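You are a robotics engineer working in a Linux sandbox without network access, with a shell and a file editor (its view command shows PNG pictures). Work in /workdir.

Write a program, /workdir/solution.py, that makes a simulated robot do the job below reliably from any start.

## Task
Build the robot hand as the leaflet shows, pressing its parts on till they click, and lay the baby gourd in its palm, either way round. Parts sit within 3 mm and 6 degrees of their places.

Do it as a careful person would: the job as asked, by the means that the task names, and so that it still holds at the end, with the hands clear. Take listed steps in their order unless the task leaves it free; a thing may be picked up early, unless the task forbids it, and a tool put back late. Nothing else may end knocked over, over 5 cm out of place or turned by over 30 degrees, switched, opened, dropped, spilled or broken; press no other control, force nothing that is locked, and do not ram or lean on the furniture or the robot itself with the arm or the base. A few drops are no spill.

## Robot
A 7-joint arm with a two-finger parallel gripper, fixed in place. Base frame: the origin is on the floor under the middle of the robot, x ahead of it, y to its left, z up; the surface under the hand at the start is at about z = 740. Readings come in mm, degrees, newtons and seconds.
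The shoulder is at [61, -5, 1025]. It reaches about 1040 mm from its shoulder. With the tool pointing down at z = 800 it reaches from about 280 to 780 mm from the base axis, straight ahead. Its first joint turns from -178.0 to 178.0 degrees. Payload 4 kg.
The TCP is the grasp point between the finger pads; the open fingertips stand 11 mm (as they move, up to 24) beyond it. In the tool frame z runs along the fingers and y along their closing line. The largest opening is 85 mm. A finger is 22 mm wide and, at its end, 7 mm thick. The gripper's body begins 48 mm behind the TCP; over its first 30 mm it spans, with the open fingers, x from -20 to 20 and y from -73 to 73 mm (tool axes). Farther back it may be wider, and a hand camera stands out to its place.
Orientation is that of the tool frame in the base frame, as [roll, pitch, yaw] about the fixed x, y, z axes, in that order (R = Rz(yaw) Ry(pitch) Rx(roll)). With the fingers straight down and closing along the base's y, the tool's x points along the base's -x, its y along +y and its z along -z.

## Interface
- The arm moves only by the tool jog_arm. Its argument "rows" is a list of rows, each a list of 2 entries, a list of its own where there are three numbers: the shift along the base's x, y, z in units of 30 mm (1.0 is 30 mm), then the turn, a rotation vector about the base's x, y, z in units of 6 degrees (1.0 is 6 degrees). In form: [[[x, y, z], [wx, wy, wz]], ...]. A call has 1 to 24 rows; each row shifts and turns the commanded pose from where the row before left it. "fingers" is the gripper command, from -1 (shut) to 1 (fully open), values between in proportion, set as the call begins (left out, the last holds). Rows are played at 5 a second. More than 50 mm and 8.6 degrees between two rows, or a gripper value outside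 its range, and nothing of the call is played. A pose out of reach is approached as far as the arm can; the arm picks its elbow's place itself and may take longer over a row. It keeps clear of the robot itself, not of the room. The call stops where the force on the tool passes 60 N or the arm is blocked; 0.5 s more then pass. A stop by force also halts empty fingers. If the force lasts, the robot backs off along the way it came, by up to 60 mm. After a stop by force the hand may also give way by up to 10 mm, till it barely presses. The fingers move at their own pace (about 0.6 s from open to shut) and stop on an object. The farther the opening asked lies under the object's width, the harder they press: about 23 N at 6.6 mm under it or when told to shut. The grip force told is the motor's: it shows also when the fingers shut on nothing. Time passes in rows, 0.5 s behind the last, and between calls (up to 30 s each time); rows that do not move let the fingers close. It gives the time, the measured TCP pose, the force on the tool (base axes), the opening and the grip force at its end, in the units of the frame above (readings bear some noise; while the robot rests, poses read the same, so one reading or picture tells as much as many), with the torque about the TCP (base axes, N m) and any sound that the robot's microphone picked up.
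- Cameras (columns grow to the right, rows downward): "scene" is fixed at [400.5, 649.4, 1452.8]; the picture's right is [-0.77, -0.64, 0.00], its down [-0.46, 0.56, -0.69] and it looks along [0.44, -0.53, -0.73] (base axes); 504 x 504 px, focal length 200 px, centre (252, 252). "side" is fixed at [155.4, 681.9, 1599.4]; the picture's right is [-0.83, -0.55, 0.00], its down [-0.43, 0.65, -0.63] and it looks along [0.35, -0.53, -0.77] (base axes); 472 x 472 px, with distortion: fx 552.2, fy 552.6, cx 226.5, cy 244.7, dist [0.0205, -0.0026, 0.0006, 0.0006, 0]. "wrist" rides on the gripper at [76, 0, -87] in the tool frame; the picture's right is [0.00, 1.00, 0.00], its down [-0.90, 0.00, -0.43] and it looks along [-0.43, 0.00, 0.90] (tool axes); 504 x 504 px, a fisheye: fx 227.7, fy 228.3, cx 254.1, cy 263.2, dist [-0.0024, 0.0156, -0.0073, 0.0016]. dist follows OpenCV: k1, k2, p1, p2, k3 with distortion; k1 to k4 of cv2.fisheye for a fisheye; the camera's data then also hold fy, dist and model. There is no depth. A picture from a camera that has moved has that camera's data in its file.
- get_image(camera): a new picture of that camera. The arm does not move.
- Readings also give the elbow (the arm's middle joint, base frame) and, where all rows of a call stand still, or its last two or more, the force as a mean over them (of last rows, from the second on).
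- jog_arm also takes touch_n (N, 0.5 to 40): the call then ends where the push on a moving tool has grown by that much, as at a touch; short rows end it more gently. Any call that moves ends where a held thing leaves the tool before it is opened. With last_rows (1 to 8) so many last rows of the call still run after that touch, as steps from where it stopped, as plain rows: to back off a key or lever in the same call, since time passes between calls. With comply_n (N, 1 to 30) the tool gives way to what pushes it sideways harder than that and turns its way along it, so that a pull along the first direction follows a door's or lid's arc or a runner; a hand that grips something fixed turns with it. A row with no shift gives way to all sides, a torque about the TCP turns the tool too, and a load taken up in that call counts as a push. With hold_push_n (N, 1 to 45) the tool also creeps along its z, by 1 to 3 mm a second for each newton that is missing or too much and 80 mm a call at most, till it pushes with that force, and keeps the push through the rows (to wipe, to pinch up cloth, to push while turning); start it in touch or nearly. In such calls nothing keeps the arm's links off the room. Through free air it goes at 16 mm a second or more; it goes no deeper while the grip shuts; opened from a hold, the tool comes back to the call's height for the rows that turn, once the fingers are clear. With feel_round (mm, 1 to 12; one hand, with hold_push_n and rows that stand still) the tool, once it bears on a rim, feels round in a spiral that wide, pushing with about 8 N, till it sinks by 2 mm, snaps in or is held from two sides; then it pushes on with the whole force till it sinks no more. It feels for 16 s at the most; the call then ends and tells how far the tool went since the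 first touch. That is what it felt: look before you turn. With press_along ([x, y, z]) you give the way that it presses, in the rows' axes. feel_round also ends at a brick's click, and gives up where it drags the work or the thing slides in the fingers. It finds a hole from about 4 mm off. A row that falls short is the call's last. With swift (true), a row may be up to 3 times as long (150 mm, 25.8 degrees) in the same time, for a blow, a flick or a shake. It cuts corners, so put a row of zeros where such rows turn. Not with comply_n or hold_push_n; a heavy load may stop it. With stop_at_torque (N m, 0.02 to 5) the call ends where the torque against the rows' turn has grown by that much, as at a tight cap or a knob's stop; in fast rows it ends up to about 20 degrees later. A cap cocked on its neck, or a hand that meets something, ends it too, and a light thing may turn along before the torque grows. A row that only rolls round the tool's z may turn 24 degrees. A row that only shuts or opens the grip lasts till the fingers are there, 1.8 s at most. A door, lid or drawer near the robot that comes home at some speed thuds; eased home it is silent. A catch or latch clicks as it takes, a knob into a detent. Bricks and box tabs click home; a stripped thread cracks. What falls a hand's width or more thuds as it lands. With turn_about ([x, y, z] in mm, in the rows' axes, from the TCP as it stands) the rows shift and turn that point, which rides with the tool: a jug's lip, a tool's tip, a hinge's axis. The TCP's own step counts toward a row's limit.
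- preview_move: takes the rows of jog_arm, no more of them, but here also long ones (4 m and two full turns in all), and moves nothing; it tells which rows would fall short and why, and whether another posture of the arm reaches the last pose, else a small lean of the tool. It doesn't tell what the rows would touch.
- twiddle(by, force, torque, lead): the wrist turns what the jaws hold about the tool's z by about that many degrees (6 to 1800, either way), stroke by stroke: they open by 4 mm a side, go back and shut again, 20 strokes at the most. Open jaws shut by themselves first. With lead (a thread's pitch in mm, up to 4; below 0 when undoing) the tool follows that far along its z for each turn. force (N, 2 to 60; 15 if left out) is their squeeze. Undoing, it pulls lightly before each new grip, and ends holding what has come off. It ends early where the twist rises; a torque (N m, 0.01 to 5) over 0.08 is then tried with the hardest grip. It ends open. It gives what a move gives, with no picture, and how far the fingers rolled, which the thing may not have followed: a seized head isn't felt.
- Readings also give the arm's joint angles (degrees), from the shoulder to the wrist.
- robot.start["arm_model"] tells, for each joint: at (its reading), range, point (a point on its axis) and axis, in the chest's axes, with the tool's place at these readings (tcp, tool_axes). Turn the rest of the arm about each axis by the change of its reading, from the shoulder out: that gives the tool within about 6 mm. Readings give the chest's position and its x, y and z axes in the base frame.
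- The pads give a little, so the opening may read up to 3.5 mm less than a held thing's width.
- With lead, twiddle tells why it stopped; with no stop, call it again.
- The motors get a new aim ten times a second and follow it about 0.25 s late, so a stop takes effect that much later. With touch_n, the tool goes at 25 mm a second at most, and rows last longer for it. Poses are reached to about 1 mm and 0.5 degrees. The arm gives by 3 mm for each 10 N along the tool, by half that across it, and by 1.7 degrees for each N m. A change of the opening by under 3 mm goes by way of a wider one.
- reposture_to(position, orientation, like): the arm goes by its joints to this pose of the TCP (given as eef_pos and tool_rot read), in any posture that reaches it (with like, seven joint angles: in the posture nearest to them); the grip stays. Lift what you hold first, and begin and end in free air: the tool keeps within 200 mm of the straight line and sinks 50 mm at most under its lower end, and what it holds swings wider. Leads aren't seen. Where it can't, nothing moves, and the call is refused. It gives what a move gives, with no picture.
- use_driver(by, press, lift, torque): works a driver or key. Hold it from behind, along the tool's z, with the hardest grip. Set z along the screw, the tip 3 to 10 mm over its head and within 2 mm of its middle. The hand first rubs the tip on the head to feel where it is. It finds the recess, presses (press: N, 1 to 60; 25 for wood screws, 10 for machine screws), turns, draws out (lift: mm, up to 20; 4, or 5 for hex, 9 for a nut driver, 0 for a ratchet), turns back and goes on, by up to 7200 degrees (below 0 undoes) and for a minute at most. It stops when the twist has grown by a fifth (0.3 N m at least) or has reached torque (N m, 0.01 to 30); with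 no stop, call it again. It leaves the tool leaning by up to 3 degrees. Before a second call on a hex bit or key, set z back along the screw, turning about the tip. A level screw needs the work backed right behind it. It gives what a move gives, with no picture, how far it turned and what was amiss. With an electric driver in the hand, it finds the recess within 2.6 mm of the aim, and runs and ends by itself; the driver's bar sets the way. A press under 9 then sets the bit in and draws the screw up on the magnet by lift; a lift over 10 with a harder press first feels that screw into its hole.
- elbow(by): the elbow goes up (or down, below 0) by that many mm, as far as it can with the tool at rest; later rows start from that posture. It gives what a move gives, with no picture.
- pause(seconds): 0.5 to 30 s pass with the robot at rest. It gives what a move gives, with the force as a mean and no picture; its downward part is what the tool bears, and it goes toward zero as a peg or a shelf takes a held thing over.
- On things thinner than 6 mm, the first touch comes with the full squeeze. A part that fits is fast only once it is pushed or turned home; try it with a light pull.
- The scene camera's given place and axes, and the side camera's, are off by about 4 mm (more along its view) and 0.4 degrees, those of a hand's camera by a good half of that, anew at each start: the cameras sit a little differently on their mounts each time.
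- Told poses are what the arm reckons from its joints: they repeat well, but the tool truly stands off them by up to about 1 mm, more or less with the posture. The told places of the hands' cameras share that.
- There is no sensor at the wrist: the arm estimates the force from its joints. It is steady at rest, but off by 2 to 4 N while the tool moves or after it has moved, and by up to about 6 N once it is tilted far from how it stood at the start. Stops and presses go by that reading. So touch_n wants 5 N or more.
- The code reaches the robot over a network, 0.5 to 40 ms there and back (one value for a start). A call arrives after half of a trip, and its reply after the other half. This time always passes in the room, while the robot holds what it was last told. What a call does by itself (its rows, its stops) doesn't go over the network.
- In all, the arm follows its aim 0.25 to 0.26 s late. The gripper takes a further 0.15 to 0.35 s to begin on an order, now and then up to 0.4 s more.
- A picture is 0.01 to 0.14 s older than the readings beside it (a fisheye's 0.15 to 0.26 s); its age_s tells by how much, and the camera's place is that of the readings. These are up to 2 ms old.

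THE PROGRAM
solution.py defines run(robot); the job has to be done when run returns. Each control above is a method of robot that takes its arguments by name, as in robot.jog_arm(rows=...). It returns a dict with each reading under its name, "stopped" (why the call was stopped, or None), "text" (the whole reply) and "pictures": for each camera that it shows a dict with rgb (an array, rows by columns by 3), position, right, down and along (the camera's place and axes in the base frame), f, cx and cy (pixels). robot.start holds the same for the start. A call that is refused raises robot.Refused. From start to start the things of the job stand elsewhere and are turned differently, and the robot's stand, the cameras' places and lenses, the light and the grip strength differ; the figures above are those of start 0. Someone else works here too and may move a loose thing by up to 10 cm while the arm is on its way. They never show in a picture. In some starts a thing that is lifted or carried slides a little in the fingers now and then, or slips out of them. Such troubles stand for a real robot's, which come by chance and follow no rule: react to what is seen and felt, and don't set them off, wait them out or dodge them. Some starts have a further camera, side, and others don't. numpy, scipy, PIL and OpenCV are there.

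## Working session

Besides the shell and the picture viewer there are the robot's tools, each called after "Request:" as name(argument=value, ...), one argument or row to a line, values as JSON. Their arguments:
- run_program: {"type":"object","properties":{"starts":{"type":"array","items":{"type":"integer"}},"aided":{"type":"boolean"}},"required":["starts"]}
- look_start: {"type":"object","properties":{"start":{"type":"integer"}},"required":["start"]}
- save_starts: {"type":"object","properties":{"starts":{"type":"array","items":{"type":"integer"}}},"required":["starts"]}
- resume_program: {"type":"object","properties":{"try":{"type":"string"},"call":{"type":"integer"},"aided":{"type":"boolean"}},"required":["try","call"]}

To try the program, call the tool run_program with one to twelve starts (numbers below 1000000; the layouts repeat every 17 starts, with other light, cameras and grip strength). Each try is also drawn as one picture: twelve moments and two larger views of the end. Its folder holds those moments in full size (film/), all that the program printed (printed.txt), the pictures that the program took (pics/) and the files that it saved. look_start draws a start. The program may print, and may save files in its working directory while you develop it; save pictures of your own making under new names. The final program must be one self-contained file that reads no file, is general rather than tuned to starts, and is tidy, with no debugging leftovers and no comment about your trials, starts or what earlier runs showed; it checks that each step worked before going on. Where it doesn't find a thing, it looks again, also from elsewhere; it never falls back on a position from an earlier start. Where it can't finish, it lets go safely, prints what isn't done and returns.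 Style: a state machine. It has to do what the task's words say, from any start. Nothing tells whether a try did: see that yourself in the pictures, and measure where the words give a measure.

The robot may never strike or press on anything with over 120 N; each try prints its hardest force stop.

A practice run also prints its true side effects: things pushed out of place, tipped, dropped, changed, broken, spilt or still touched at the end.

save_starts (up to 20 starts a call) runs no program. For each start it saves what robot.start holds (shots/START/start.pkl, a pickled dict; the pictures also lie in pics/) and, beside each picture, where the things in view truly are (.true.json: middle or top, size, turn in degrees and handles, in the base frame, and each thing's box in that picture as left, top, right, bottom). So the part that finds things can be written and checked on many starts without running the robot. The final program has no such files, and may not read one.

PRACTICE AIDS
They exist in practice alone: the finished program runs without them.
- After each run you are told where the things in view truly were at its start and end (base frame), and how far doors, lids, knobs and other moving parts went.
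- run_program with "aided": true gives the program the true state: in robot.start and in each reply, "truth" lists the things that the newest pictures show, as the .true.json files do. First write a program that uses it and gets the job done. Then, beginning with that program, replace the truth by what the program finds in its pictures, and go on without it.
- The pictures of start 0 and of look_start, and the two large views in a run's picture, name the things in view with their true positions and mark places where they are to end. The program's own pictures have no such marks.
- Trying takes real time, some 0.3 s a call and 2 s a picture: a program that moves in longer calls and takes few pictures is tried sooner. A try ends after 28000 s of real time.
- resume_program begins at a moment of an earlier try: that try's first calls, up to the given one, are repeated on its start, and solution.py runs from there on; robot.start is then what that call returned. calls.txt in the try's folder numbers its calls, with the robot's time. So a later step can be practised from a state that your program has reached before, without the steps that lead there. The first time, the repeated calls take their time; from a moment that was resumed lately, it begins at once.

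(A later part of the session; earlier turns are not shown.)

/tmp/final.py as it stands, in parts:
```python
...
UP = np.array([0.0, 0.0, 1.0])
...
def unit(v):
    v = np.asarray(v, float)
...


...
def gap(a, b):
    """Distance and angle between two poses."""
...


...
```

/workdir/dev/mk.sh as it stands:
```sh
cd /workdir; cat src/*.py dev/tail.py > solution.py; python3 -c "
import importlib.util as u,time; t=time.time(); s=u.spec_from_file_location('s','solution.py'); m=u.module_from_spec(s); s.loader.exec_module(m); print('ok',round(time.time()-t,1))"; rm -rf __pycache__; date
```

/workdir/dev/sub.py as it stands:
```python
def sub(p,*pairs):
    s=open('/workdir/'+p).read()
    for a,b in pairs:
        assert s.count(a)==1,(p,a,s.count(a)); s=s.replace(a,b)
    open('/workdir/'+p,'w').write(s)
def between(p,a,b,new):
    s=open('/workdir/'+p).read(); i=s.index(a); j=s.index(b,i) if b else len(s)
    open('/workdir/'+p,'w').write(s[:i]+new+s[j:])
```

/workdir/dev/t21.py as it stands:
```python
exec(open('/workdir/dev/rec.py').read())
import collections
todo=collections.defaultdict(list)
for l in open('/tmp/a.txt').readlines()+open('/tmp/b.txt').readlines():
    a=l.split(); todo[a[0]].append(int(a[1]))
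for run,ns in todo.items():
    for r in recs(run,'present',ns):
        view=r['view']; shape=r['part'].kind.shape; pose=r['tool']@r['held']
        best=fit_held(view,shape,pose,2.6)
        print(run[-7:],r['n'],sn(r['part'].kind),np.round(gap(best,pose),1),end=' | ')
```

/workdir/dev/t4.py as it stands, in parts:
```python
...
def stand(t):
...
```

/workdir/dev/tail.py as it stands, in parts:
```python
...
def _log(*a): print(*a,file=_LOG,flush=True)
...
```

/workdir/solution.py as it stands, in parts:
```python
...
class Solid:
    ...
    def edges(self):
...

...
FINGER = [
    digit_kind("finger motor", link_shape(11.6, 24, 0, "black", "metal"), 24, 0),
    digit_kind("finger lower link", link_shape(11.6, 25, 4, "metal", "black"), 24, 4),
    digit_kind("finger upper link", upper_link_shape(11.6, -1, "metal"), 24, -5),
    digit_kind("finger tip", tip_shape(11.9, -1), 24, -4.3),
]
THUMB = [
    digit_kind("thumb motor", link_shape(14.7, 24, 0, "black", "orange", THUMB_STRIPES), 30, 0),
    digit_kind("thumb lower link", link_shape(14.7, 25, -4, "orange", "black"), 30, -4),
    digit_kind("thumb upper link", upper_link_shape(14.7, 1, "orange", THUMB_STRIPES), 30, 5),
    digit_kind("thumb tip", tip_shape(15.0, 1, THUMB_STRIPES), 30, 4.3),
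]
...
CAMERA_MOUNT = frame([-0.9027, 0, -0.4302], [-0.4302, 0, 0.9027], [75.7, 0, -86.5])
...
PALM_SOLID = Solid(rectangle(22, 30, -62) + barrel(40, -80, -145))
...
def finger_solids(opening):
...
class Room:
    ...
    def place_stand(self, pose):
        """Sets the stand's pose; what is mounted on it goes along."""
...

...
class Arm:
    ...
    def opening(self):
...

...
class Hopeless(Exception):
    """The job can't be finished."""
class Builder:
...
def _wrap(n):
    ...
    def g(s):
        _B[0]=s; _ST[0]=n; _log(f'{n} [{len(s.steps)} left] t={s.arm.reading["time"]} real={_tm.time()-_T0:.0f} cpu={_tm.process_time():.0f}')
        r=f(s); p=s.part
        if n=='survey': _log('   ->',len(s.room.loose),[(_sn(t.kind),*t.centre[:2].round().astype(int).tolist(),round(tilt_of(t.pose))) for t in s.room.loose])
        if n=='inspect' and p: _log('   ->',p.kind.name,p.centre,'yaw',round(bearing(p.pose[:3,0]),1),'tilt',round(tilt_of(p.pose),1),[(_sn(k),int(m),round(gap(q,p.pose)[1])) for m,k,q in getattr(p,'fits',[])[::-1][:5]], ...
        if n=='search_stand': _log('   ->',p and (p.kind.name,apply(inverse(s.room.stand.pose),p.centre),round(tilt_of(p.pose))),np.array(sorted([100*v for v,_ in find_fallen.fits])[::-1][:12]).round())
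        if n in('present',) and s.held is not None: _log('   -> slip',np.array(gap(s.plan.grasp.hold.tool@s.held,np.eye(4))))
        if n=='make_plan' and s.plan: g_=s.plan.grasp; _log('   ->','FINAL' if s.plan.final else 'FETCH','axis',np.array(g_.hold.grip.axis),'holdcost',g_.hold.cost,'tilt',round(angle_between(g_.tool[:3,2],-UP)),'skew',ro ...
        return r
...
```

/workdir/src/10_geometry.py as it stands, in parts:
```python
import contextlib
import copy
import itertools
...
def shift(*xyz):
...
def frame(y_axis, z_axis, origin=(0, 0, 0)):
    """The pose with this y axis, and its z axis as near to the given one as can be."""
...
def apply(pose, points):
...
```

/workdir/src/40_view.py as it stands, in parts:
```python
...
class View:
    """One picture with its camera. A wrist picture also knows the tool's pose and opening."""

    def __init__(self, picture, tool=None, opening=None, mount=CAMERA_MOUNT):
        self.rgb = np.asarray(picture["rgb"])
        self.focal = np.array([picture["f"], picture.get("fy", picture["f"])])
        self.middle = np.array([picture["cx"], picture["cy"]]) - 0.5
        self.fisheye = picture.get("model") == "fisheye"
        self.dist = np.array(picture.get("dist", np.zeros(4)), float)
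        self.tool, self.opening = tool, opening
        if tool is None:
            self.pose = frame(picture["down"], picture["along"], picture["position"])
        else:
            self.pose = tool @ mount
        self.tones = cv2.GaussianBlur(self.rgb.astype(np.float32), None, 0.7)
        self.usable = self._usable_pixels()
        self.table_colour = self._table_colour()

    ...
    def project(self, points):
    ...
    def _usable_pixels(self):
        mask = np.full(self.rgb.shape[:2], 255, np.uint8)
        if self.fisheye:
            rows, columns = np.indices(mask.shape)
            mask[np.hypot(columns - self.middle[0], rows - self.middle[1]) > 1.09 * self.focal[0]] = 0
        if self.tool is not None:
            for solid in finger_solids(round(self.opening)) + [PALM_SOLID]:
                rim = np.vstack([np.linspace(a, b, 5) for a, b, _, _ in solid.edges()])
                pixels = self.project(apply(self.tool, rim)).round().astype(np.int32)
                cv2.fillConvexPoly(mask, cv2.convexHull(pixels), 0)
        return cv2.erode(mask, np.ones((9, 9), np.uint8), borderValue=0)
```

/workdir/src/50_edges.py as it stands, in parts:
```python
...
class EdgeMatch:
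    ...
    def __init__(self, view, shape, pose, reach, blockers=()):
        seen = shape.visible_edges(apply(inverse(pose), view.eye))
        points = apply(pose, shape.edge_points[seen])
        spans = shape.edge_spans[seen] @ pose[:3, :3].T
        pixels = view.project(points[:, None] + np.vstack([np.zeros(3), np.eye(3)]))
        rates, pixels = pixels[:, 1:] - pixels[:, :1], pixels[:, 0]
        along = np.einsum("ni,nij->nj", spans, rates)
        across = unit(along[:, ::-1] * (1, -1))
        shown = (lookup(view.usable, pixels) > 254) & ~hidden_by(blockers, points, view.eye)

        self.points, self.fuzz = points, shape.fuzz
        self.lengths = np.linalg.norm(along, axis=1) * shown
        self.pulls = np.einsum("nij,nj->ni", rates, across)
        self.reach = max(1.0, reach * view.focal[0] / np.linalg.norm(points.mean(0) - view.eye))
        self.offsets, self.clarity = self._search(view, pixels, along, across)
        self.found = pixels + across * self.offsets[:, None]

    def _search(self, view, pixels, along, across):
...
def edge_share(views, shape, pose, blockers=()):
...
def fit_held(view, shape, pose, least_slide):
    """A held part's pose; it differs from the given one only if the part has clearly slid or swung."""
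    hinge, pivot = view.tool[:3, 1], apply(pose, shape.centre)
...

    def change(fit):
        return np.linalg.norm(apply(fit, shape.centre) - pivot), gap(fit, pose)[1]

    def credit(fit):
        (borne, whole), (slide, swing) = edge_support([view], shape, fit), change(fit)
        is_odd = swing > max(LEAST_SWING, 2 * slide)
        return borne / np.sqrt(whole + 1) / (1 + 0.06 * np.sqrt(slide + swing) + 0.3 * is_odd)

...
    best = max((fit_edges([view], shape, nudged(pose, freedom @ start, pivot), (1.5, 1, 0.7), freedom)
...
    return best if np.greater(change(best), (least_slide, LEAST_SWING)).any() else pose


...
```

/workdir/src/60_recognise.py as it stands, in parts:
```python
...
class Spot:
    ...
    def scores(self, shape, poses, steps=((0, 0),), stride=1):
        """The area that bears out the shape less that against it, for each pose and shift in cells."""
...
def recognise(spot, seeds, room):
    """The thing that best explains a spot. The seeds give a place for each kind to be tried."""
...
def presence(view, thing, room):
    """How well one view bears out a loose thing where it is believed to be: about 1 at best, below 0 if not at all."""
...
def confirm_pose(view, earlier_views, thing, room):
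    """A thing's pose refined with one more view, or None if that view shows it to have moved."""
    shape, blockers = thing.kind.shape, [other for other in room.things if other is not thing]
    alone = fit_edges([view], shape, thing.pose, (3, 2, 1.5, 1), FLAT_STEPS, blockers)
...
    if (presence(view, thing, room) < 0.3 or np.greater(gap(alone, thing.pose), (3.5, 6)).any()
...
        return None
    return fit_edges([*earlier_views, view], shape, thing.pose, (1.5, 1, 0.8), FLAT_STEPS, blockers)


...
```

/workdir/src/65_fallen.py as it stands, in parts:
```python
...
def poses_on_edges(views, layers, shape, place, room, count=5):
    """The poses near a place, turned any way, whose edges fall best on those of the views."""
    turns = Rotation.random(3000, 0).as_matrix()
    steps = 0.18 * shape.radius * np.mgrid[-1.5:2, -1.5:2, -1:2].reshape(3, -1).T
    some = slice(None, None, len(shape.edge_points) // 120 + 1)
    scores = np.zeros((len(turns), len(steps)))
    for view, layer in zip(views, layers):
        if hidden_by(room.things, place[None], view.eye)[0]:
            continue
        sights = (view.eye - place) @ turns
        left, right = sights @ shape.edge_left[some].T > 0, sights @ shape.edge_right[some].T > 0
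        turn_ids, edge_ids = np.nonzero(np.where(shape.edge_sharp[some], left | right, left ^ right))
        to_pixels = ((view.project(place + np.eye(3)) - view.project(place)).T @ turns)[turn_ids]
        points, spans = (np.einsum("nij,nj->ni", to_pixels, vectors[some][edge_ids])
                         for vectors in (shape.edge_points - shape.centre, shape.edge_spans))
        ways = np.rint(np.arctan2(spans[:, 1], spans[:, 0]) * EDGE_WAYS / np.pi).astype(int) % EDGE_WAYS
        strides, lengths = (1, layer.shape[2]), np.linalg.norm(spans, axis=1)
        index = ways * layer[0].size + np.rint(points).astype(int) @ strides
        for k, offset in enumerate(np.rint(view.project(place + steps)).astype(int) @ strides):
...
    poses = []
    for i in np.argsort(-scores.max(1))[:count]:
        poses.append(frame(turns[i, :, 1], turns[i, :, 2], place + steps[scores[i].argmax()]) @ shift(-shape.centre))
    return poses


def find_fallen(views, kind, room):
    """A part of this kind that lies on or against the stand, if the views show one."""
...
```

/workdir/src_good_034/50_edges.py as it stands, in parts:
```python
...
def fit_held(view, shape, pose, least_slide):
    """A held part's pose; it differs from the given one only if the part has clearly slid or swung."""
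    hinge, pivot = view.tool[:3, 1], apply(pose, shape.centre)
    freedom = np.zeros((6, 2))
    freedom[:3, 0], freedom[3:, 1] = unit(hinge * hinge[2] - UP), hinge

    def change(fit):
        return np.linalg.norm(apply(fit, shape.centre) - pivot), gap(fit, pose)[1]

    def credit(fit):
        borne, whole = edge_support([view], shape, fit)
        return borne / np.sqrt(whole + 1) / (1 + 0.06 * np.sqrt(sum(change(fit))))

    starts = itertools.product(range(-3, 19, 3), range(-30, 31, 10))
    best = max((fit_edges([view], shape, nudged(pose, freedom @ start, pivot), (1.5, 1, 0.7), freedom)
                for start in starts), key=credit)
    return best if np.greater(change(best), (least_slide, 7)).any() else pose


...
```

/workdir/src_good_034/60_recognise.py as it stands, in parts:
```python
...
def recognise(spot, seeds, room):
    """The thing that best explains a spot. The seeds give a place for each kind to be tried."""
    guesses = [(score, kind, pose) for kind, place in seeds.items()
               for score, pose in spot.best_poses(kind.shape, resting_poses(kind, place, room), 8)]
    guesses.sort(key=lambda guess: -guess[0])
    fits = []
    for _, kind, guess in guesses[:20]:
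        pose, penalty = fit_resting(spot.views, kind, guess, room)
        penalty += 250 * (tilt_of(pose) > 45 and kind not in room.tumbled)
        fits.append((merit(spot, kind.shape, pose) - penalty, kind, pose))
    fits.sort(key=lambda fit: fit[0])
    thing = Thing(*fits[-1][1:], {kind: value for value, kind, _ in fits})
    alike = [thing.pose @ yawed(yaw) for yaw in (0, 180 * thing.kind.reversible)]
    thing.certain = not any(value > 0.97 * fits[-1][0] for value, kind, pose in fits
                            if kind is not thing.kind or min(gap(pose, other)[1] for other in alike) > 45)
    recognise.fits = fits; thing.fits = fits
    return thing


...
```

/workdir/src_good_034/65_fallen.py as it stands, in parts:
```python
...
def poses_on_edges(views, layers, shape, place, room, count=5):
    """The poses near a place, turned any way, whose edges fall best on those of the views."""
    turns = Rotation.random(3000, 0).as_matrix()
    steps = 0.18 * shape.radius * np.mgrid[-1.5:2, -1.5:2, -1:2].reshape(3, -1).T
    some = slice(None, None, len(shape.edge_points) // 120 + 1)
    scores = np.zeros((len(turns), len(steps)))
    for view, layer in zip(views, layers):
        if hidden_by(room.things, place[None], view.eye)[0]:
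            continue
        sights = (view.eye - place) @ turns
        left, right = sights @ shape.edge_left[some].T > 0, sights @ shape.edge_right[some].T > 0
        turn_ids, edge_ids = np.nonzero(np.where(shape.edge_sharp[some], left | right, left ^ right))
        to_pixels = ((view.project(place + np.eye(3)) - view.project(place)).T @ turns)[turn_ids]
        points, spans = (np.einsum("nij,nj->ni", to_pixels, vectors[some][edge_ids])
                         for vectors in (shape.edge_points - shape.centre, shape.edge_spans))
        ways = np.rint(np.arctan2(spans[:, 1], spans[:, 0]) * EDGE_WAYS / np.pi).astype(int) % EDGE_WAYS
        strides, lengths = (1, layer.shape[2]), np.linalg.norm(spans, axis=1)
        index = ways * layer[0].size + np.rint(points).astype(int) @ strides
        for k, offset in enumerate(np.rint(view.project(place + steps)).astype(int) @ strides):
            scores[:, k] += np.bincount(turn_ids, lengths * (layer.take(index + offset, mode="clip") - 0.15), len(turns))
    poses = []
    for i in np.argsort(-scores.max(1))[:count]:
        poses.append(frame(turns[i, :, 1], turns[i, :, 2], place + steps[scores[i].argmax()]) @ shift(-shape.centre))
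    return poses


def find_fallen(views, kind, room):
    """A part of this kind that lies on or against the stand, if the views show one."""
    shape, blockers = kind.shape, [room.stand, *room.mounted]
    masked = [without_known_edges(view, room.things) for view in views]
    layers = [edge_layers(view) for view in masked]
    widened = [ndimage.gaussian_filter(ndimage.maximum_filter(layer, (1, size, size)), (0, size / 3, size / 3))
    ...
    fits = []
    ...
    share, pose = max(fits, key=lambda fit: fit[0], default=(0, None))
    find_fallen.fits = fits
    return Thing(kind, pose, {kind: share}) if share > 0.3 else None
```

```bash
cd /workdir && python3 - <<'E'
exec(open('dev/sub.py').read())
sub('src/50_edges.py',('''    freedom = np.zeros((6, 2))
    freedom[:3, 0], freedom[3:, 1] = unit(hinge * hinge[2] - UP), hinge
''','''    down, ways = unit(hinge * hinge[2] - UP), np.zeros((6, 3))
    ways[:3, 0], ways[3:, 1], ways[:3, 2] = down, hinge, np.cross(hinge, down)
'''),('''    starts = itertools.product(range(-3, 19, 3), range(-30, 31, 10))
''','''    starts = [(ways[:, :2], start) for start in itertools.product(range(-3, 19, 3), range(-30, 31, 10))]
    starts += [(ways[:, 2:], [aside]) for aside in range(-12, 13, 2)]
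'''),('for start in starts), key=credit)','for freedom, start in starts), key=credit)'))
sub('src/60_recognise.py',('    recognise.fits = fits; thing.fits = fits\n',''),
('''    if (presence(view, thing, room) < 0.3 or np.greater(gap(alone, thing.pose), (3.5, 6)).any()
            or edge_share([view], shape, alone, blockers) < 0.5 * edge_share(earlier_views, shape, thing.pose, blockers)):
''','''    least_share = 0.5 * edge_share(earlier_views, shape, thing.pose, blockers)
    if (presence(view, thing, room) < 0.3 or np.greater(gap(alone, thing.pose), (3.5, 6)).any()
            or edge_share([view], shape, alone, blockers) < least_share):
'''))
sub('src/65_fallen.py',('    find_fallen.fits = fits\n',''),
('''            scores[:, k] += np.bincount(turn_ids, lengths * (layer.take(index + offset, mode="clip") - 0.15), len(turns))
''','''            gains = lengths * (layer.take(index + offset, mode="clip") - 0.15)
            scores[:, k] += np.bincount(turn_ids, gains, len(turns))
'''))
sub('dev/tail.py',(",np.array(sorted([100*v for v,_ in find_fallen.fits])[::-1][:12]).round())",")"))
E
cat src/*.py > /tmp/final.py; awk 'length>120{print FILENAME":"FNR": "length}' src/*.py
python3 - <<'E'
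import ast,re,collections
s=open('/tmp/final.py').read(); t=ast.parse(s)
loads=collections.Counter(); attrs=collections.Counter()
for n in ast.walk(t):
    if isinstance(n,ast.Name) and isinstance(n.ctx,ast.Load): loads[n.id]+=1
    if isinstance(n,ast.Attribute) and isinstance(n.ctx,ast.Load): attrs[n.attr]+=1
for n in t.body:
    if isinstance(n,(ast.FunctionDef,ast.ClassDef)) and not loads[n.name]: print('unused',n.name)
    if isinstance(n,ast.Assign):
        for m in ast.walk(n):
            if isinstance(m,ast.Name) and isinstance(m.ctx,ast.Store) and not loads[m.id]: print('unused const',m.id)
    if isinstance(n,(ast.Import,ast.ImportFrom)):
        for a in n.names:
            if not loads[a.asname or a.name]: print('unused import',a.name)
    if isinstance(n,ast.ClassDef):
        for m in n.body:
            if isinstance(m,ast.FunctionDef) and not m.name.startswith('__') and not attrs[m.name]: print('unused method',n.name,m.name)
for n in ast.walk(t):
    if isinstance(n,ast.Attribute) and isinstance(n.ctx,ast.Store) and not attrs[n.attr]: print('unused attr',n.attr,n.lineno)
    if isinstance(n,ast.FunctionDef):
        st={m.id for m in ast.walk(n) if isinstance(m,ast.Name) and isinstance(m.ctx,ast.Store)}|{a.arg for a in n.args.args}
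        ld={m.id for m in ast.walk(n) if isinstance(m,ast.Name) and isinstance(m.ctx,ast.Load)}
        if st-ld-{'_','self'}: print('unused local',n.name,st-ld-{'_','self'})
print(len(s.splitlines())); print([m.start() for m in re.finditer('\n\n\n\n',s)])
E
grep -n "View(" src/*.py; sed -n 28,54p src/55_room.py
```

```text
unused const ORANGE
unused const GREEN
unused run
unused attr found 654
2204
[]
src/72_arm.py:114:        return View(picture, self.pose, self.opening, self.mount)
        return cv2.dilate(mask, self.disc(2 * margin)) > 0

    def regions(self, mask, width):
        """The places of each connected part of a mask that is so wide or wider, largest first."""
        labels, count = ndimage.label(cv2.morphologyEx(mask.astype(np.uint8), cv2.MORPH_OPEN, self.disc(width)))
        found = [self.place(np.argwhere(labels == label)[:, ::-1]) for label in range(1, count + 1)]
        return sorted(found, key=len, reverse=True)


class Outline:
    """A convex area of the table."""

    def __init__(self, places):
        hull = ConvexHull(places)
        self.corners, self.lines = places[hull.vertices], hull.equations

    def outside(self, points):
        return (points[..., :2] @ self.lines[:, :2].T + self.lines[:, 2]).max(-1)


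def blended_classes(views, points):
    """The colour classes at the points over all views, the nearer ones counting more."""
    total = sum(view.classes(points) * (300 / np.linalg.norm(points - view.eye, axis=-1, keepdims=True)) ** 2
                for view in views)
    return total / (total.sum(-1, keepdims=True) + 1e-6)
```

```bash
cd /workdir && python3 - <<'E'
exec(open('dev/sub.py').read())
sub('src/50_edges.py',('        self.found = pixels + across * self.offsets[:, None]\n',''))
sub('src/40_view.py',('''    """One picture with its camera. A wrist picture also knows the tool's pose and opening."""

    def __init__(self, picture, tool=None, opening=None, mount=CAMERA_MOUNT):''','''    """One wrist picture, with its camera and the tool's pose and opening."""

    def __init__(self, picture, tool, opening, mount):'''),
('''        self.tool, self.opening = tool, opening
        if tool is None:
            self.pose = frame(picture["down"], picture["along"], picture["position"])
        else:
            self.pose = tool @ mount
''','''        self.tool, self.opening, self.pose = tool, opening, tool @ mount
'''),('''        if self.tool is not None:
            for solid in finger_solids(round(self.opening)) + [PALM_SOLID]:
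                rim = np.vstack([np.linspace(a, b, 5) for a, b, _, _ in solid.edges()])
                pixels = self.project(apply(self.tool, rim)).round().astype(np.int32)
                cv2.fillConvexPoly(mask, cv2.convexHull(pixels), 0)
''','''        for solid in finger_solids(round(self.opening)) + [PALM_SOLID]:
            rim = np.vstack([np.linspace(a, b, 5) for a, b, _, _ in solid.edges()])
            pixels = self.project(apply(self.tool, rim)).round().astype(np.int32)
            cv2.fillConvexPoly(mask, cv2.convexHull(pixels), 0)
'''))
sub('src/10_geometry.py',('import contextlib\n','''"""Builds the robot hand on its stand, in the leaflet's order, and lays the baby gourd in its palm.

All things are found with the wrist camera, by fitting models of the kit to colours and edges.
The job is the state machine Builder, at the end of this file:

    overview > calibrate > survey > choose > ... > finish
    each part:   choose > inspect > make_plan > pick > present > press > push_home > tick_off
    no click:    push_home (or lay, for the gourd) > verify > tick_off
    regripping:  pick (or put_back) > set_down > inspect
    trouble:     recover, search_stand, make_room, firm_up, review, give_up

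Lengths are in mm, angles in degrees and forces in newtons.
"""
import contextlib
'''))
E
cat > dev/inject.py <<'E'

_present=Builder.present; _done=[]
def _p(s):
    if s.part.kind is FINGER[0] and not _done:
        _done.append(1); s.room.place_stand(shift(-18,22,0)@s.room.stand.pose); _log('INJECT wrong stand belief')
    if s.part.kind is THUMB[1]:
        _present(s); raise Hopeless('dev test')
    return _present(s)
Builder.present=_p
E
cat src/*.py dev/tail.py dev/inject.py > solution.py; python3 dev/t21.py | tr '|' '\n' | grep -E " 98 | 88 "; python3 -c "exec(open('solution.py').read()); print('ok')"
```

```text
 start48 88 fm [12.7 18.1] 
 start15 98 fl [6.7 0. ] 
ok
```

Request:
run_program(
  starts=[40],
)

```text
start 40: the program ran to its end; ended at 508 s after 291 calls; force stops 0; side effects: none; picture: runs/036_start40/film.png
truly, at the start (base frame, mm): robot hand stand middle [468.0, 100.0, 772.0], turned -90.0 degrees; palm pad middle [514.0, -265.0, 760.0], turned -105.0 degrees; baby gourd middle [502.0, -120.0, 772.0], turned -104.0 degrees; driver board middle [632.0, -62.0, 757.0], turned 19.0 degrees; palm cover middle [565.0, -388.0, 751.0], turned 75.0 degrees; finger motor middle [669.0, 478.0, 756.0], turned -90.0 degrees; finger lower link middle [569.0, 239.0, 765.0], turned 82.0 degrees; finger upper link middle [604.0, 425.0, 752.0], turned 147.0 degrees; finger tip middle [551.0, 368.0, 765.0], turned -90.0 degrees; finger motor middle [336.0, 30.0, 756.0], turned 96.0 degrees; finger lower link middle [608.0, 179.0, 756.0], turned -169.0 degrees; finger upper link middle [293.0, 171.0, 755.0], turned 141.0 degrees; finger tip middle [300.0, 552.0, 756.0], turned 51.0 degrees; finger motor middle [283.0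, 272.0, 756.0], turned -165.0 degrees; finger lower link middle [599.0, 96.0, 756.0], turned 136.0 degrees; finger upper link middle [331.0, 226.0, 755.0], turned -177.0 degrees
truly, at the end (base frame, mm): robot hand stand middle [468.0, 100.0, 772.0], turned -90.0 degrees; palm pad middle [490.0, 100.0, 807.0], turned 90.0 degrees; baby gourd middle [502.0, -120.0, 772.0], turned -104.0 degrees; driver board middle [490.0, 100.0, 779.0], turned 90.0 degrees; palm cover middle [490.0, 100.0, 797.0], turned -90.0 degrees; finger motor middle [538.0, 56.0, 808.0], turned -90.0 degrees; finger lower link middle [569.0, 239.0, 765.0], turned 82.0 degrees; finger upper link middle [604.0, 425.0, 752.0], turned 147.0 degrees; finger tip middle [551.0, 368.0, 765.0], turned -90.0 degrees; finger motor middle [538.0, 144.0, 808.0], turned 90.0 degrees; finger lower link middle [608.0, 179.0, 756.0], turned -169.0 degrees; finger upper link middle [293.0, 171.0, 755.0], turned 141.0 degrees; finger tip middle [300.0, 552.0, 756.0], turned 51.0 degrees; finger motor middle [538.0, 100.0, 808.0], turned 90.0 degrees; finger lower link middle [599.0, 96.0, 756.0], turned 136.0 degrees; finger upper link middle [331.0, 226.0, 755.0], turned -177.0 degrees
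Stopped: dev test. Not done: thumb lower link, finger lower link, finger lower link, finger lower link, thumb upper link, finger upper link, finger upper link, finger upper link, thumb tip, finger tip, finger tip, finger tip, baby gourd.
left 13 real 350 cpu 42
```

```bash
cd /workdir && grep -A28 INJECT runs/036_start40/log.txt | grep -v " pic " | cut -c1-170; echo ...; tail -12 runs/036_start40/log.txt | cut -c1-170; cat src/*.py > solution.py; tail -c 200 solution.py; python3 -c "exec(open('solution.py').read()); print('ok')"; grep -n "open(\|pickle\|truth\|_log\|\.fits" solution.py; md5sum solution.py; cp solution.py dev/final_037.py
```

```text
INJECT wrong stand belief
present [16 left] t=317.4 real=221 cpu=33
      #179 11  320.2 [521.9, 164.8, 850.4] [-179.8, -0.1, -0.1] F [1.1, 0.4, 0.1] w 24.2 J [16, 37, -6, 94, 4, 50, -23]
   -> slip [0.8 0. ]
overview [16 left] t=320.2 real=224 cpu=33
      #181 7  322.3 [521.1, 165.0, 1129.6] [-179.7, 0.0, 0.0] F [1.5, -0.1, -2.5] w 24.2 J [16, 25, -6, 59, 2, 96, -21]
      #182 0  324.1 [465.2, 144.7, 1129.9] [179.7, 0.2, 19.4] F [1.6, 0.5, -0.1] w 24.2 J [19, 16, -1, 72, 0, 92, 0]
      #183 11  326.8 [294.4, 406.7, 1130.0] [-179.8, -15.3, 60.2] F [1.0, -1.7, -0.1] w 24.2 J [44, 11, -19, 81, 4, 73, -3]
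      #185 11  329.5 [502.1, 160.6, 1130.5] [179.8, -15.2, 20.1] F [1.2, -0.6, -1.1] w 24.2 J [19, 10, -2, 81, 0, 73, 0]
      #187 11  332.3 [501.3, -160.6, 1129.3] [-179.7, -14.7, -20.1] F [1.4, 0.2, -2.6] w 24.2 J [-8, 10, 16, 82, -4, 74, 4]
      #189 11  335.1 [295.2, -406.7, 1130.1] [179.8, -15.1, -59.9] F [0.7, -0.3, 0.3] w 24.2 J [-33, 11, 34, 82, -8, 74, 7]
calibrate [16 left] t=335.1 real=237 cpu=34
      #191 24  342.0 [523.7, -8.3, 960.9] [178.0, 1.3, 118.8] F [-0.1, 0.2, 0.1] w 24.2 J [-8, 24, -10, 92, 5, 61, 115]
      #192 6  344.4 [517.0, 70.7, 931.4] [-179.9, 0.2, 148.5] F [0.4, -0.7, -1.1] w 24.2 J [-4, 28, -18, 93, 10, 60, 131]
      #194 14  347.8 [441.8, 54.4, 879.9] [-179.9, 0.0, 59.2] F [1.0, 0.2, -0.4] w 24.2 J [11, 23, 4, 112, -2, 45, 54]
      #196 15  351.5 [422.5, 128.2, 930.5] [-180.0, -0.1, -31.6] F [1.2, -1.0, -0.9] w 24.2 J [38, 18, 24, 109, -9, 54, -42]
      #198 14  354.9 [498.1, 147.8, 879.7] [180.0, -0.1, -121.1] F [-0.6, -1.0, -0.7] w 24.2 J [47, 36, 44, 99, -29, 57, -113]
present [16 left] t=354.9 real=255 cpu=35
      #200 20  360.5 [540.8, 142.8, 849.6] [179.9, 0.0, -0.3] F [0.2, 0.3, 1.0] w 24.2 J [24, 38, 12, 92, -9, 51, -9]
...
present [13 left] t=491.8 real=340 cpu=41
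      #284 16  495.6 [441.6, 121.5, 872.9] [179.7, -0.1, 0.1] F [1.7, -0.7, -1.2] w 30.0 J [20, 25, 4, 110, -2, 45, -16]
      #285 pic 88
   -> slip [0.4 0. ]
give_up [13 left] t=495.6 real=343 cpu=42
set_down [13 left] t=495.6 real=343 cpu=42
      #286 16  499.6 [460.4, 299.7, 806.4] [179.9, 0.2, 89.9] F [0.8, -0.6, -0.3] w 30.0 J [26, 43, -17, 93, 17, 46, 39]
      #287 pic 89
      #288 10 {'touch_n': 8} 502.3 [460.0, 299.7, 778.1] [180.0, 0.2, 89.8] F [1.8, -1.5, -0.8] w 30.0 J [27, 46, -16, 94, 18, 42, 38]
      #289 5 {'fingers': 0.18} 504.2 [460.1, 299.7, 778.1] [180.0, 0.2, 89.8] F [1.8, -1.6, -0.1] w 49.9 J [27, 46, -16, 94, 18, 42, 38]
      #290 7  506.1 [459.4, 299.9, 827.7] [180.0, 0.1, 89.8] F [-0.6, -0.1, -0.3] w 49.9 J [26, 41, -18, 92, 16, 49, 40]
      #291 5  507.6 [459.9, 299.8, 888.4] [179.9, 0.1, 89.8] F [-0.2, -1.1, -1.7] w 49.9 J [24, 36, -20, 89, 14, 58, 41]
[2, 3]) * UP) @ arm.pose], speed=25, touch_n=8)
            self.let_go(arm.opening + 8)
        arm.follow([drawn_in(shift(60 * UP) @ arm.pose)], speed=70)


def run(robot):
    Builder(robot).run()
ok
4070030d838fc1ce96bbed6019e8644c  solution.py
```

Request:
run_program(
  starts=[1700,1701,1702,1703,1704,1705,1706,1707,1708],
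)

```text
start 1700: the program ran to its end; ended at 1005 s after 591 calls; force stops 0; side effects: none; picture: runs/037_start1700/film.png
truly, at the start (base frame, mm): robot hand stand middle [514.0, 60.0, 772.0], turned -91.0 degrees; palm pad middle [423.0, -465.0, 751.0], turned 159.0 degrees; baby gourd middle [448.0, -166.0, 772.0], turned -90.0 degrees; driver board middle [554.0, -135.0, 757.0], turned -32.0 degrees; palm cover middle [354.0, -60.0, 749.0], turned 107.0 degrees; finger motor middle [491.0, 505.0, 756.0], turned -151.0 degrees; finger lower link middle [487.0, 187.0, 765.0], turned -142.0 degrees; finger upper link middle [362.0, 276.0, 755.0], turned -76.0 degrees; finger tip middle [643.0, 271.0, 756.0], turned 94.0 degrees; finger motor middle [350.0, 57.0, 756.0], turned 139.0 degrees; finger lower link middle [769.0, 341.0, 756.0], turned -15.0 degrees; finger upper link middle [342.0, 109.0, 755.0], turned -8.0 degrees; finger tip middle [548.0, 313.0, 765.0], turned -91.0 degrees; finger motor middle [711.0, -74.0, 756.0], turned -149.0 degrees; finger lower link middle [348.0, 389.0, 756.0], turned 68.0 degrees; finger upper link middle [361.0, 183.0, 755.0], turned -175.0 degrees
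truly, at the end (base frame, mm): robot hand stand middle [514.0, 60.0, 772.0], turned -91.0 degrees; palm pad middle [536.0, 59.0, 807.0], turned -91.0 degrees; baby gourd middle [536.0, 71.0, 834.0], turned 88.0 degrees; driver board middle [536.0, 59.0, 779.0], turned 89.0 degrees; palm cover middle [536.0, 59.0, 797.0], turned -91.0 degrees; finger motor middle [583.0, 14.0, 808.0], turned 89.0 degrees; finger lower link middle [587.0, 102.0, 833.0], turned -91.0 degrees; finger upper link middle [585.0, 14.0, 857.0], turned -91.0 degrees; finger tip middle [582.0, 102.0, 881.0], turned -91.0 degrees; finger motor middle [584.0, 58.0, 808.0], turned 89.0 degrees; finger lower link middle [586.0, 58.0, 833.0], turned -91.0 degrees; finger upper link middle [586.0, 58.0, 857.0], turned -91.0 degrees; finger tip middle [581.0, 58.0, 881.0], turned -91.0 degrees; finger motor middle [585.0, 102.0, 808.0], turned -91.0 degrees; finger lower link middle [585.0, 14.0, 833.0], turned -92.0 degrees; finger upper link middle [586.0, 102.0, 857.0], turned -91.0 degrees
The hand is built and holds the gourd.

start 1701: the program ran to its end; ended at 1265 s after 727 calls; force stops 0; side effects: none; picture: runs/037_start1701/film.png
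truly, at the start (base frame, mm): robot hand stand middle [594.0, -18.0, 772.0], turned -89.0 degrees; palm pad middle [835.0, -360.0, 751.0], turned -19.0 degrees; baby gourd middle [548.0, -216.0, 772.0], turned -90.0 degrees; driver board middle [730.0, -299.0, 757.0], turned -30.0 degrees; palm cover middle [531.0, -477.0, 749.0], turned 97.0 degrees; finger motor middle [759.0, 253.0, 756.0], turned -86.0 degrees; finger lower link middle [464.0, 47.0, 756.0], turned 120.0 degrees; finger upper link middle [831.0, 172.0, 755.0], turned 105.0 degrees; finger tip middle [734.0, 31.0, 756.0], turned 63.0 degrees; finger motor middle [552.0, 178.0, 765.0], turned 6.0 degrees; finger lower link middle [551.0, 224.0, 765.0], turned 105.0 degrees; finger upper link middle [572.0, 308.0, 764.0], turned 43.0 degrees; finger tip middle [536.0, 425.0, 760.0], turned 106.0 degrees; finger motor middle [785.0, 64.0, 756.0], turned 61.0 degrees; finger lower link middle [766.0, -222.0, 756.0], turned 45.0 degrees; finger upper link middle [713.0, 220.0, 753.0], turned 59.0 degrees
truly, at the end (base frame, mm): robot hand stand middle [594.0, -18.0, 772.0], turned -89.0 degrees; palm pad middle [616.0, -18.0, 807.0], turned -90.0 degrees; baby gourd middle [615.0, -6.0, 835.0], turned 90.0 degrees; driver board middle [616.0, -18.0, 779.0], turned -89.0 degrees; palm cover middle [616.0, -18.0, 797.0], turned -89.0 degrees; finger motor middle [665.0, -61.0, 808.0], turned -89.0 degrees; finger lower link middle [666.0, 27.0, 833.0], turned -89.0 degrees; finger upper link middle [665.0, 27.0, 857.0], turned -89.0 degrees; finger tip middle [660.0, 27.0, 881.0], turned -89.0 degrees; finger motor middle [664.0, -17.0, 808.0], turned -89.0 degrees; finger lower link middle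 [667.0, -61.0, 833.0], turned -90.0 degrees; finger upper link middle [666.0, -17.0, 857.0], turned -89.0 degrees; finger tip middle [662.0, -61.0, 881.0], turned -89.0 degrees; finger motor middle [664.0, 27.0, 808.0], turned 91.0 degrees; finger lower link middle [666.0, -17.0, 833.0], turned -90.0 degrees; finger upper link middle [666.0, -61.0, 857.0], turned -89.0 degrees
The hand is built and holds the gourd.

start 1702: the program ran to its end; ended at 1207 s after 686 calls; force stops 0; side effects: none; picture: runs/037_start1702/film.png
truly, at the start (base frame, mm): robot hand stand middle [518.0, 50.0, 772.0], turned -90.0 degrees; palm pad middle [424.0, -326.0, 759.0], turned -148.0 degrees; baby gourd middle [383.0, -154.0, 763.0], turned -102.0 degrees; driver board middle [540.0, -139.0, 757.0], turned -115.0 degrees; palm cover middle [679.0, -208.0, 751.0], turned 131.0 degrees; finger motor middle [442.0, 511.0, 756.0], turned 172.0 degrees; finger lower link middle [572.0, 523.0, 756.0], turned 17.0 degrees; finger upper link middle [800.0, 250.0, 755.0], turned 7.0 degrees; finger tip middle [736.0, 326.0, 756.0], turned 17.0 degrees; finger motor middle [384.0, 26.0, 756.0], turned 97.0 degrees; finger lower link middle [541.0, 264.0, 765.0], turned -77.0 degrees; finger upper link middle [342.0, 371.0, 755.0], turned 46.0 degrees; finger tip middle [645.0, 115.0, 756.0], turned 73.0 degrees; finger motor middle [360.0, 222.0, 756.0], turned -163.0 degrees; finger lower link middle [442.0, 444.0, 765.0], turned 91.0 degrees; finger upper link middle [444.0, 328.0, 764.0], turned -62.0 degrees
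truly, at the end (base frame, mm): robot hand stand middle [518.0, 50.0, 772.0], turned -90.0 degrees; palm pad middle [540.0, 50.0, 807.0], turned 90.0 degrees; baby gourd middle [540.0, 60.0, 835.0], turned 89.0 degrees; driver board middle [540.0, 50.0, 779.0], turned -90.0 degrees; palm cover middle [540.0, 50.0, 797.0], turned -90.0 degrees; finger motor middle [588.0, 6.0, 808.0], turned 90.0 degrees; finger lower link middle [590.0, 6.0, 833.0], turned -90.0 degrees; finger upper link middle [590.0, 94.0, 857.0], turned -91.0 degrees; finger tip middle [585.0, 50.0, 881.0], turned -90.0 degrees; finger motor middle [588.0, 94.0, 808.0], turned 89.0 degrees; finger lower link middle [590.0, 94.0, 833.0], turned -90.0 degrees; finger upper link middle [590.0, 6.0, 857.0], turned -90.0 degrees; finger tip middle [585.0, 94.0, 881.0], turned -91.0 degrees; finger motor middle [588.0, 50.0, 808.0], turned 90.0 degrees; finger lower link middle [590.0, 50.0, 833.0], turned -90.0 degrees; finger upper link middle [590.0, 50.0, 857.0], turned -90.0 degrees
Setback: the fingers met something on their way to the finger tip
The hand is built and holds the gourd.

start 1703: the program ran to its end; ended at 1169 s after 663 calls; force stops 0; side effects: none; picture: runs/037_start1703/film.png
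truly, at the start (base frame, mm): robot hand stand middle [469.0, 7.0, 772.0], turned -89.0 degrees; palm pad middle [407.0, -327.0, 760.0], turned -93.0 degrees; baby gourd middle [314.0, -257.0, 763.0], turned 75.0 degrees; driver board middle [309.0, 29.0, 748.0], turned -41.0 degrees; palm cover middle [517.0, -344.0, 758.0], turned 149.0 degrees; finger motor middle [678.0, 334.0, 756.0], turned -9.0 degrees; finger lower link middle [592.0, 55.0, 756.0], turned -10.0 degrees; finger upper link middle [285.0, 323.0, 755.0], turned 178.0 degrees; finger tip middle [360.0, 228.0, 765.0], turned 22.0 degrees; finger motor middle [468.0, 428.0, 765.0], turned -93.0 degrees; finger lower link middle [595.0, 207.0, 752.0], turned -1.0 degrees; finger upper link middle [602.0, 422.0, 752.0], turned -158.0 degrees; finger tip middle [630.0, 162.0, 756.0], turned 99.0 degrees; finger motor middle [303.0, -75.0, 756.0], turned -110.0 degrees; finger lower link middle [627.0, -59.0, 756.0], turned 60.0 degrees; finger upper link middle [573.0, 153.0, 760.0], turned 38.0 degrees
truly, at the end (base frame, mm): robot hand stand middle [469.0, 7.0, 772.0], turned -89.0 degrees; palm pad middle [491.0, 7.0, 807.0], turned 90.0 degrees; baby gourd middle [492.0, -4.0, 835.0], turned -90.0 degrees; driver board middle [491.0, 7.0, 779.0], turned -89.0 degrees; palm cover middle [491.0, 7.0, 797.0], turned -89.0 degrees; finger motor middle [539.0, 7.0, 808.0], turned -90.0 degrees; finger lower link middle [541.0, 7.0, 833.0], turned -89.0 degrees; finger upper link middle [540.0, 51.0, 857.0], turned -90.0 degrees; finger tip middle [537.0, -37.0, 881.0], turned -89.0 degrees; finger motor middle [540.0, -37.0, 808.0], turned -89.0 degrees; finger lower link middle [542.0,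 -37.0, 833.0], turned -90.0 degrees; finger upper link middle [541.0, -37.0, 857.0], turned -90.0 degrees; finger tip middle [536.0, 51.0, 881.0], turned -90.0 degrees; finger motor middle [539.0, 51.0, 808.0], turned -90.0 degrees; finger lower link middle [541.0, 51.0, 833.0], turned -90.0 degrees; finger upper link middle [541.0, 7.0, 857.0], turned -90.0 degrees
Setback: stopped in row 22: the held thing left the tool; the commanded pose is now the measured one
The hand is built and holds the gourd.

start 1704: the program ran to its end; ended at 1196 s after 707 calls; force stops 0; side effects: none; picture: runs/037_start1704/film.png
truly, at the start (base frame, mm): robot hand stand middle [524.0, -99.0, 772.0], turned -101.0 degrees; palm pad middle [701.0, -574.0, 751.0], turned -37.0 degrees; baby gourd middle [448.0, -316.0, 772.0], turned -90.0 degrees; driver board middle [582.0, -278.0, 757.0], turned 85.0 degrees; palm cover middle [349.0, -217.0, 749.0], turned 168.0 degrees; finger motor middle [687.0, 285.0, 756.0], turned -3.0 degrees; finger lower link middle [490.0, 254.0, 765.0], turned 77.0 degrees; finger upper link middle [388.0, 47.0, 752.0], turned 12.0 degrees; finger tip middle [744.0, 324.0, 756.0], turned -17.0 degrees; finger motor middle [358.0, 310.0, 756.0], turned 114.0 degrees; finger lower link middle [528.0, 410.0, 756.0], turned -5.0 degrees; finger upper link middle [728.0, 102.0, 755.0], turned -94.0 degrees; finger tip middle [675.0, -46.0, 756.0], turned 86.0 degrees; finger motor middle [368.0, -2.0, 756.0], turned 102.0 degrees; finger lower link middle [634.0, 195.0, 761.0], turned 87.0 degrees; finger upper link middle [341.0, 167.0, 755.0], turned -82.0 degrees
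truly, at the end (base frame, mm): robot hand stand middle [524.0, -99.0, 772.0], turned -101.0 degrees; palm pad middle [546.0, -104.0, 807.0], turned -101.0 degrees; baby gourd middle [544.0, -115.0, 835.0], turned -101.0 degrees; driver board middle [545.0, -103.0, 779.0], turned 79.0 degrees; palm cover middle [545.0, -103.0, 797.0], turned -101.0 degrees; finger motor middle [592.0, -113.0, 808.0], turned -102.0 degrees; finger lower link middle [603.0, -70.0, 833.0], turned -102.0 degrees; finger upper link middle [585.0, -156.0, 857.0], turned -101.0 degrees; finger tip middle [581.0, -155.0, 881.0], turned -101.0 degrees; finger motor middle [584.0, -156.0, 808.0], turned 79.0 degrees; finger lower link middle [594.0, -113.0, 833.0], turned -101.0 degrees; finger upper link middle [603.0, -70.0, 857.0], turned -102.0 degrees; finger tip middle [598.0, -69.0, 881.0], turned -101.0 degrees; finger motor middle [601.0, -70.0, 808.0], turned 79.0 degrees; finger lower link middle [586.0, -156.0, 833.0], turned -102.0 degrees; finger upper link middle [594.0, -113.0, 857.0], turned -101.0 degrees
Setback: stopped in row 10: the held thing left the tool; the commanded pose is now the measured one
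Setback: stopped in row 7: the held thing left the tool; the commanded pose is now the measured one
The hand is built and holds the gourd.

start 1705: the program ran to its end; ended at 1048 s after 604 calls; force stops 0; side effects: none; picture: runs/037_start1705/film.png
truly, at the start (base frame, mm): robot hand stand middle [481.0, 256.0, 772.0], turned -46.0 degrees; palm pad middle [733.0, -127.0, 756.0], turned 111.0 degrees; baby gourd middle [681.0, 274.0, 767.0], turned -134.0 degrees; driver board middle [378.0, 360.0, 757.0], turned 169.0 degrees; palm cover middle [775.0, 245.0, 749.0], turned 77.0 degrees; finger motor middle [398.0, 612.0, 756.0], turned 47.0 degrees; finger lower link middle [283.0, 376.0, 765.0], turned 177.0 degrees; finger upper link middle [172.0, 520.0, 764.0], turned 122.0 degrees; finger tip middle [519.0, 527.0, 756.0], turned -146.0 degrees; finger motor middle [246.0, 235.0, 756.0], turned -96.0 degrees; finger lower link middle [189.0, 460.0, 765.0], turned 161.0 degrees; finger upper link middle [364.0, 138.0, 755.0], turned -82.0 degrees; finger tip middle [559.0, 481.0, 756.0], turned 6.0 degrees; finger motor middle [192.0, 309.0, 756.0], turned 132.0 degrees; finger lower link middle [241.0, 500.0, 765.0], turned 59.0 degrees; finger upper link middle [597.0, 409.0, 755.0], turned 49.0 degrees
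truly, at the end (base frame, mm): robot hand stand middle [481.0, 256.0, 772.0], turned -46.0 degrees; palm pad middle [496.0, 271.0, 807.0], turned -46.0 degrees; baby gourd middle [504.0, 264.0, 835.0], turned -47.0 degrees; driver board middle [497.0, 271.0, 779.0], turned 134.0 degrees; palm cover middle [497.0, 271.0, 797.0], turned -46.0 degrees; finger motor middle [531.0, 304.0, 808.0], turned -46.0 degrees; finger lower link middle [502.0, 337.0, 833.0], turned -46.0 degrees; finger upper link middle [563.0, 273.0, 857.0], turned -45.0 degrees; finger tip middle [529.0, 302.0, 881.0], turned -46.0 degrees; finger motor middle [501.0, 336.0, 808.0], turned -46.0 degrees; finger lower link middle [563.0, 274.0, 833.0], turned -46.0 degrees; finger upper link middle [532.0, 305.0, 857.0], turned -46.0 degrees; finger tip middle [499.0, 334.0, 881.0], turned -46.0 degrees; finger motor middle [562.0, 272.0, 808.0], turned 134.0 degrees; finger lower link middle [533.0, 306.0, 833.0], turned -46.0 degrees; finger upper link middle [502.0, 337.0, 857.0], turned -46.0 degrees
The hand is built and holds the gourd.

start 1706: the program ran to its end; ended at 1158 s after 661 calls; force stops 0; side effects: none; picture: runs/037_start1706/film.png
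truly, at the start (base frame, mm): robot hand stand middle [468.0, 100.0, 772.0], turned -90.0 degrees; palm pad middle [514.0, -265.0, 760.0], turned -105.0 degrees; baby gourd middle [502.0, -120.0, 772.0], turned -104.0 degrees; driver board middle [632.0, -62.0, 757.0], turned 19.0 degrees; palm cover middle [565.0, -388.0, 751.0], turned 75.0 degrees; finger motor middle [669.0, 478.0, 756.0], turned -90.0 degrees; finger lower link middle [569.0, 239.0, 765.0], turned 82.0 degrees; finger upper link middle [604.0, 425.0, 752.0], turned 147.0 degrees; finger tip middle [551.0, 368.0, 765.0], turned -90.0 degrees; finger motor middle [336.0, 30.0, 756.0], turned 96.0 degrees; finger lower link middle [608.0, 179.0, 756.0], turned -169.0 degrees; finger upper link middle [293.0, 171.0, 755.0], turned 141.0 degrees; finger tip middle [300.0, 552.0, 756.0], turned 51.0 degrees; finger motor middle [283.0, 272.0, 756.0], turned -165.0 degrees; finger lower link middle [599.0, 96.0, 756.0], turned 136.0 degrees; finger upper link middle [331.0, 226.0, 755.0], turned -177.0 degrees
truly, at the end (base frame, mm): robot hand stand middle [468.0, 100.0, 772.0], turned -90.0 degrees; palm pad middle [490.0, 99.0, 807.0], turned 90.0 degrees; baby gourd middle [490.0, 111.0, 834.0], turned 89.0 degrees; driver board middle [490.0, 100.0, 779.0], turned 90.0 degrees; palm cover middle [490.0, 100.0, 797.0], turned -90.0 degrees; finger motor middle [538.0, 56.0, 808.0], turned -90.0 degrees; finger lower link middle [540.0, 56.0, 833.0], turned -90.0 degrees; finger upper link middle [540.0, 56.0, 857.0], turned -90.0 degrees; finger tip middle [535.0, 144.0, 881.0], turned -90.0 degrees; finger motor middle [538.0, 144.0, 808.0], turned 90.0 degrees; finger lower link middle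 [540.0, 100.0, 833.0], turned -90.0 degrees; finger upper link middle [540.0, 100.0, 857.0], turned -89.0 degrees; finger tip middle [535.0, 56.0, 881.0], turned -90.0 degrees; finger motor middle [538.0, 100.0, 808.0], turned 90.0 degrees; finger lower link middle [540.0, 144.0, 833.0], turned -90.0 degrees; finger upper link middle [540.0, 144.0, 857.0], turned -89.0 degrees
The hand is built and holds the gourd.

start 1707: the program ran to its end; ended at 1188 s after 683 calls; force stops 0; side effects: none; picture: runs/037_start1707/film.png
truly, at the start (base frame, mm): robot hand stand middle [556.0, 4.0, 772.0], turned -92.0 degrees; palm pad middle [448.0, -460.0, 751.0], turned 150.0 degrees; baby gourd middle [420.0, -209.0, 763.0], turned 73.0 degrees; driver board middle [538.0, -146.0, 757.0], turned 153.0 degrees; palm cover middle [578.0, -466.0, 751.0], turned 127.0 degrees; finger motor middle [522.0, 463.0, 756.0], turned 37.0 degrees; finger lower link middle [791.0, 311.0, 756.0], turned -38.0 degrees; finger upper link middle [712.0, 177.0, 753.0], turned 68.0 degrees; finger tip middle [563.0, 524.0, 756.0], turned 173.0 degrees; finger motor middle [795.0, 145.0, 756.0], turned -39.0 degrees; finger lower link middle [710.0, 43.0, 756.0], turned 22.0 degrees; finger upper link middle [413.0, 269.0, 755.0], turned 79.0 degrees; finger tip middle [518.0, 242.0, 765.0], turned -69.0 degrees; finger motor middle [719.0, 236.0, 756.0], turned 127.0 degrees; finger lower link middle [418.0, 124.0, 756.0], turned -48.0 degrees; finger upper link middle [530.0, 161.0, 764.0], turned 13.0 degrees
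truly, at the end (base frame, mm): robot hand stand middle [556.0, 4.0, 772.0], turned -92.0 degrees; palm pad middle [579.0, 3.0, 807.0], turned -92.0 degrees; baby gourd middle [580.0, 14.0, 835.0], turned 88.0 degrees; driver board middle [578.0, 3.0, 779.0], turned -92.0 degrees; palm cover middle [578.0, 3.0, 797.0], turned -92.0 degrees; finger motor middle [625.0, -43.0, 808.0], turned -92.0 degrees; finger lower link middle [627.0, -43.0, 833.0], turned -93.0 degrees; finger upper link middle [626.0, -43.0, 857.0], turned -92.0 degrees; finger tip middle [622.0, -43.0, 881.0], turned -92.0 degrees; finger motor middle [628.0, 45.0, 808.0], turned -92.0 degrees; finger lower link middle [630.0, 45.0, 833.0], turned -93.0 degrees; finger upper link middle [628.0, 1.0, 857.0], turned -92.0 degrees; finger tip middle [625.0, 45.0, 881.0], turned -92.0 degrees; finger motor middle [626.0, 1.0, 808.0], turned 88.0 degrees; finger lower link middle [628.0, 1.0, 833.0], turned -92.0 degrees; finger upper link middle [630.0, 45.0, 857.0], turned -92.0 degrees
The hand is built and holds the gourd.

start 1708: the program ran to its end; ended at 1136 s after 664 calls; force stops 0; side effects: none; picture: runs/037_start1708/film.png
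truly, at the start (base frame, mm): robot hand stand middle [513.0, -97.0, 772.0], turned -97.0 degrees; palm pad middle [364.0, -572.0, 756.0], turned 58.0 degrees; baby gourd middle [435.0, -353.0, 772.0], turned -92.0 degrees; driver board middle [694.0, -176.0, 748.0], turned -51.0 degrees; palm cover middle [752.0, -370.0, 749.0], turned -125.0 degrees; finger motor middle [393.0, 42.0, 752.0], turned 80.0 degrees; finger lower link middle [657.0, 205.0, 756.0], turned 175.0 degrees; finger upper link middle [561.0, 174.0, 764.0], turned 174.0 degrees; finger tip middle [443.0, 238.0, 765.0], turned -83.0 degrees; finger motor middle [650.0, 365.0, 756.0], turned -31.0 degrees; finger lower link middle [560.0, 242.0, 765.0], turned -180.0 degrees; finger upper link middle [437.0, 296.0, 764.0], turned 167.0 degrees; finger tip middle [675.0, 85.0, 756.0], turned -139.0 degrees; finger motor middle [350.0, 210.0, 756.0], turned -76.0 degrees; finger lower link middle [677.0, -16.0, 756.0], turned 80.0 degrees; finger upper link middle [346.0, 3.0, 755.0], turned -32.0 degrees
truly, at the end (base frame, mm): robot hand stand middle [513.0, -97.0, 772.0], turned -97.0 degrees; palm pad middle [535.0, -100.0, 807.0], turned -97.0 degrees; baby gourd middle [535.0, -112.0, 835.0], turned -98.0 degrees; driver board middle [535.0, -100.0, 779.0], turned -97.0 degrees; palm cover middle [535.0, -100.0, 797.0], turned 83.0 degrees; finger motor middle [577.0, -150.0, 808.0], turned -97.0 degrees; finger lower link middle [590.0, -63.0, 833.0], turned -97.0 degrees; finger upper link middle [590.0, -62.0, 857.0], turned -97.0 degrees; finger tip middle [574.0, -149.0, 881.0], turned -97.0 degrees; finger motor middle [583.0, -106.0, 808.0], turned -97.0 degrees; finger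 lower link middle [585.0, -106.0, 833.0], turned -97.0 degrees; finger upper link middle [579.0, -150.0, 857.0], turned -97.0 degrees; finger tip middle [585.0, -62.0, 881.0], turned -97.0 degrees; finger motor middle [588.0, -62.0, 808.0], turned -97.0 degrees; finger lower link middle [579.0, -150.0, 833.0], turned -98.0 degrees; finger upper link middle [584.0, -106.0, 857.0], turned -97.0 degrees
Setback: the arm fell short of its goal
The hand is built and holds the gourd.
```

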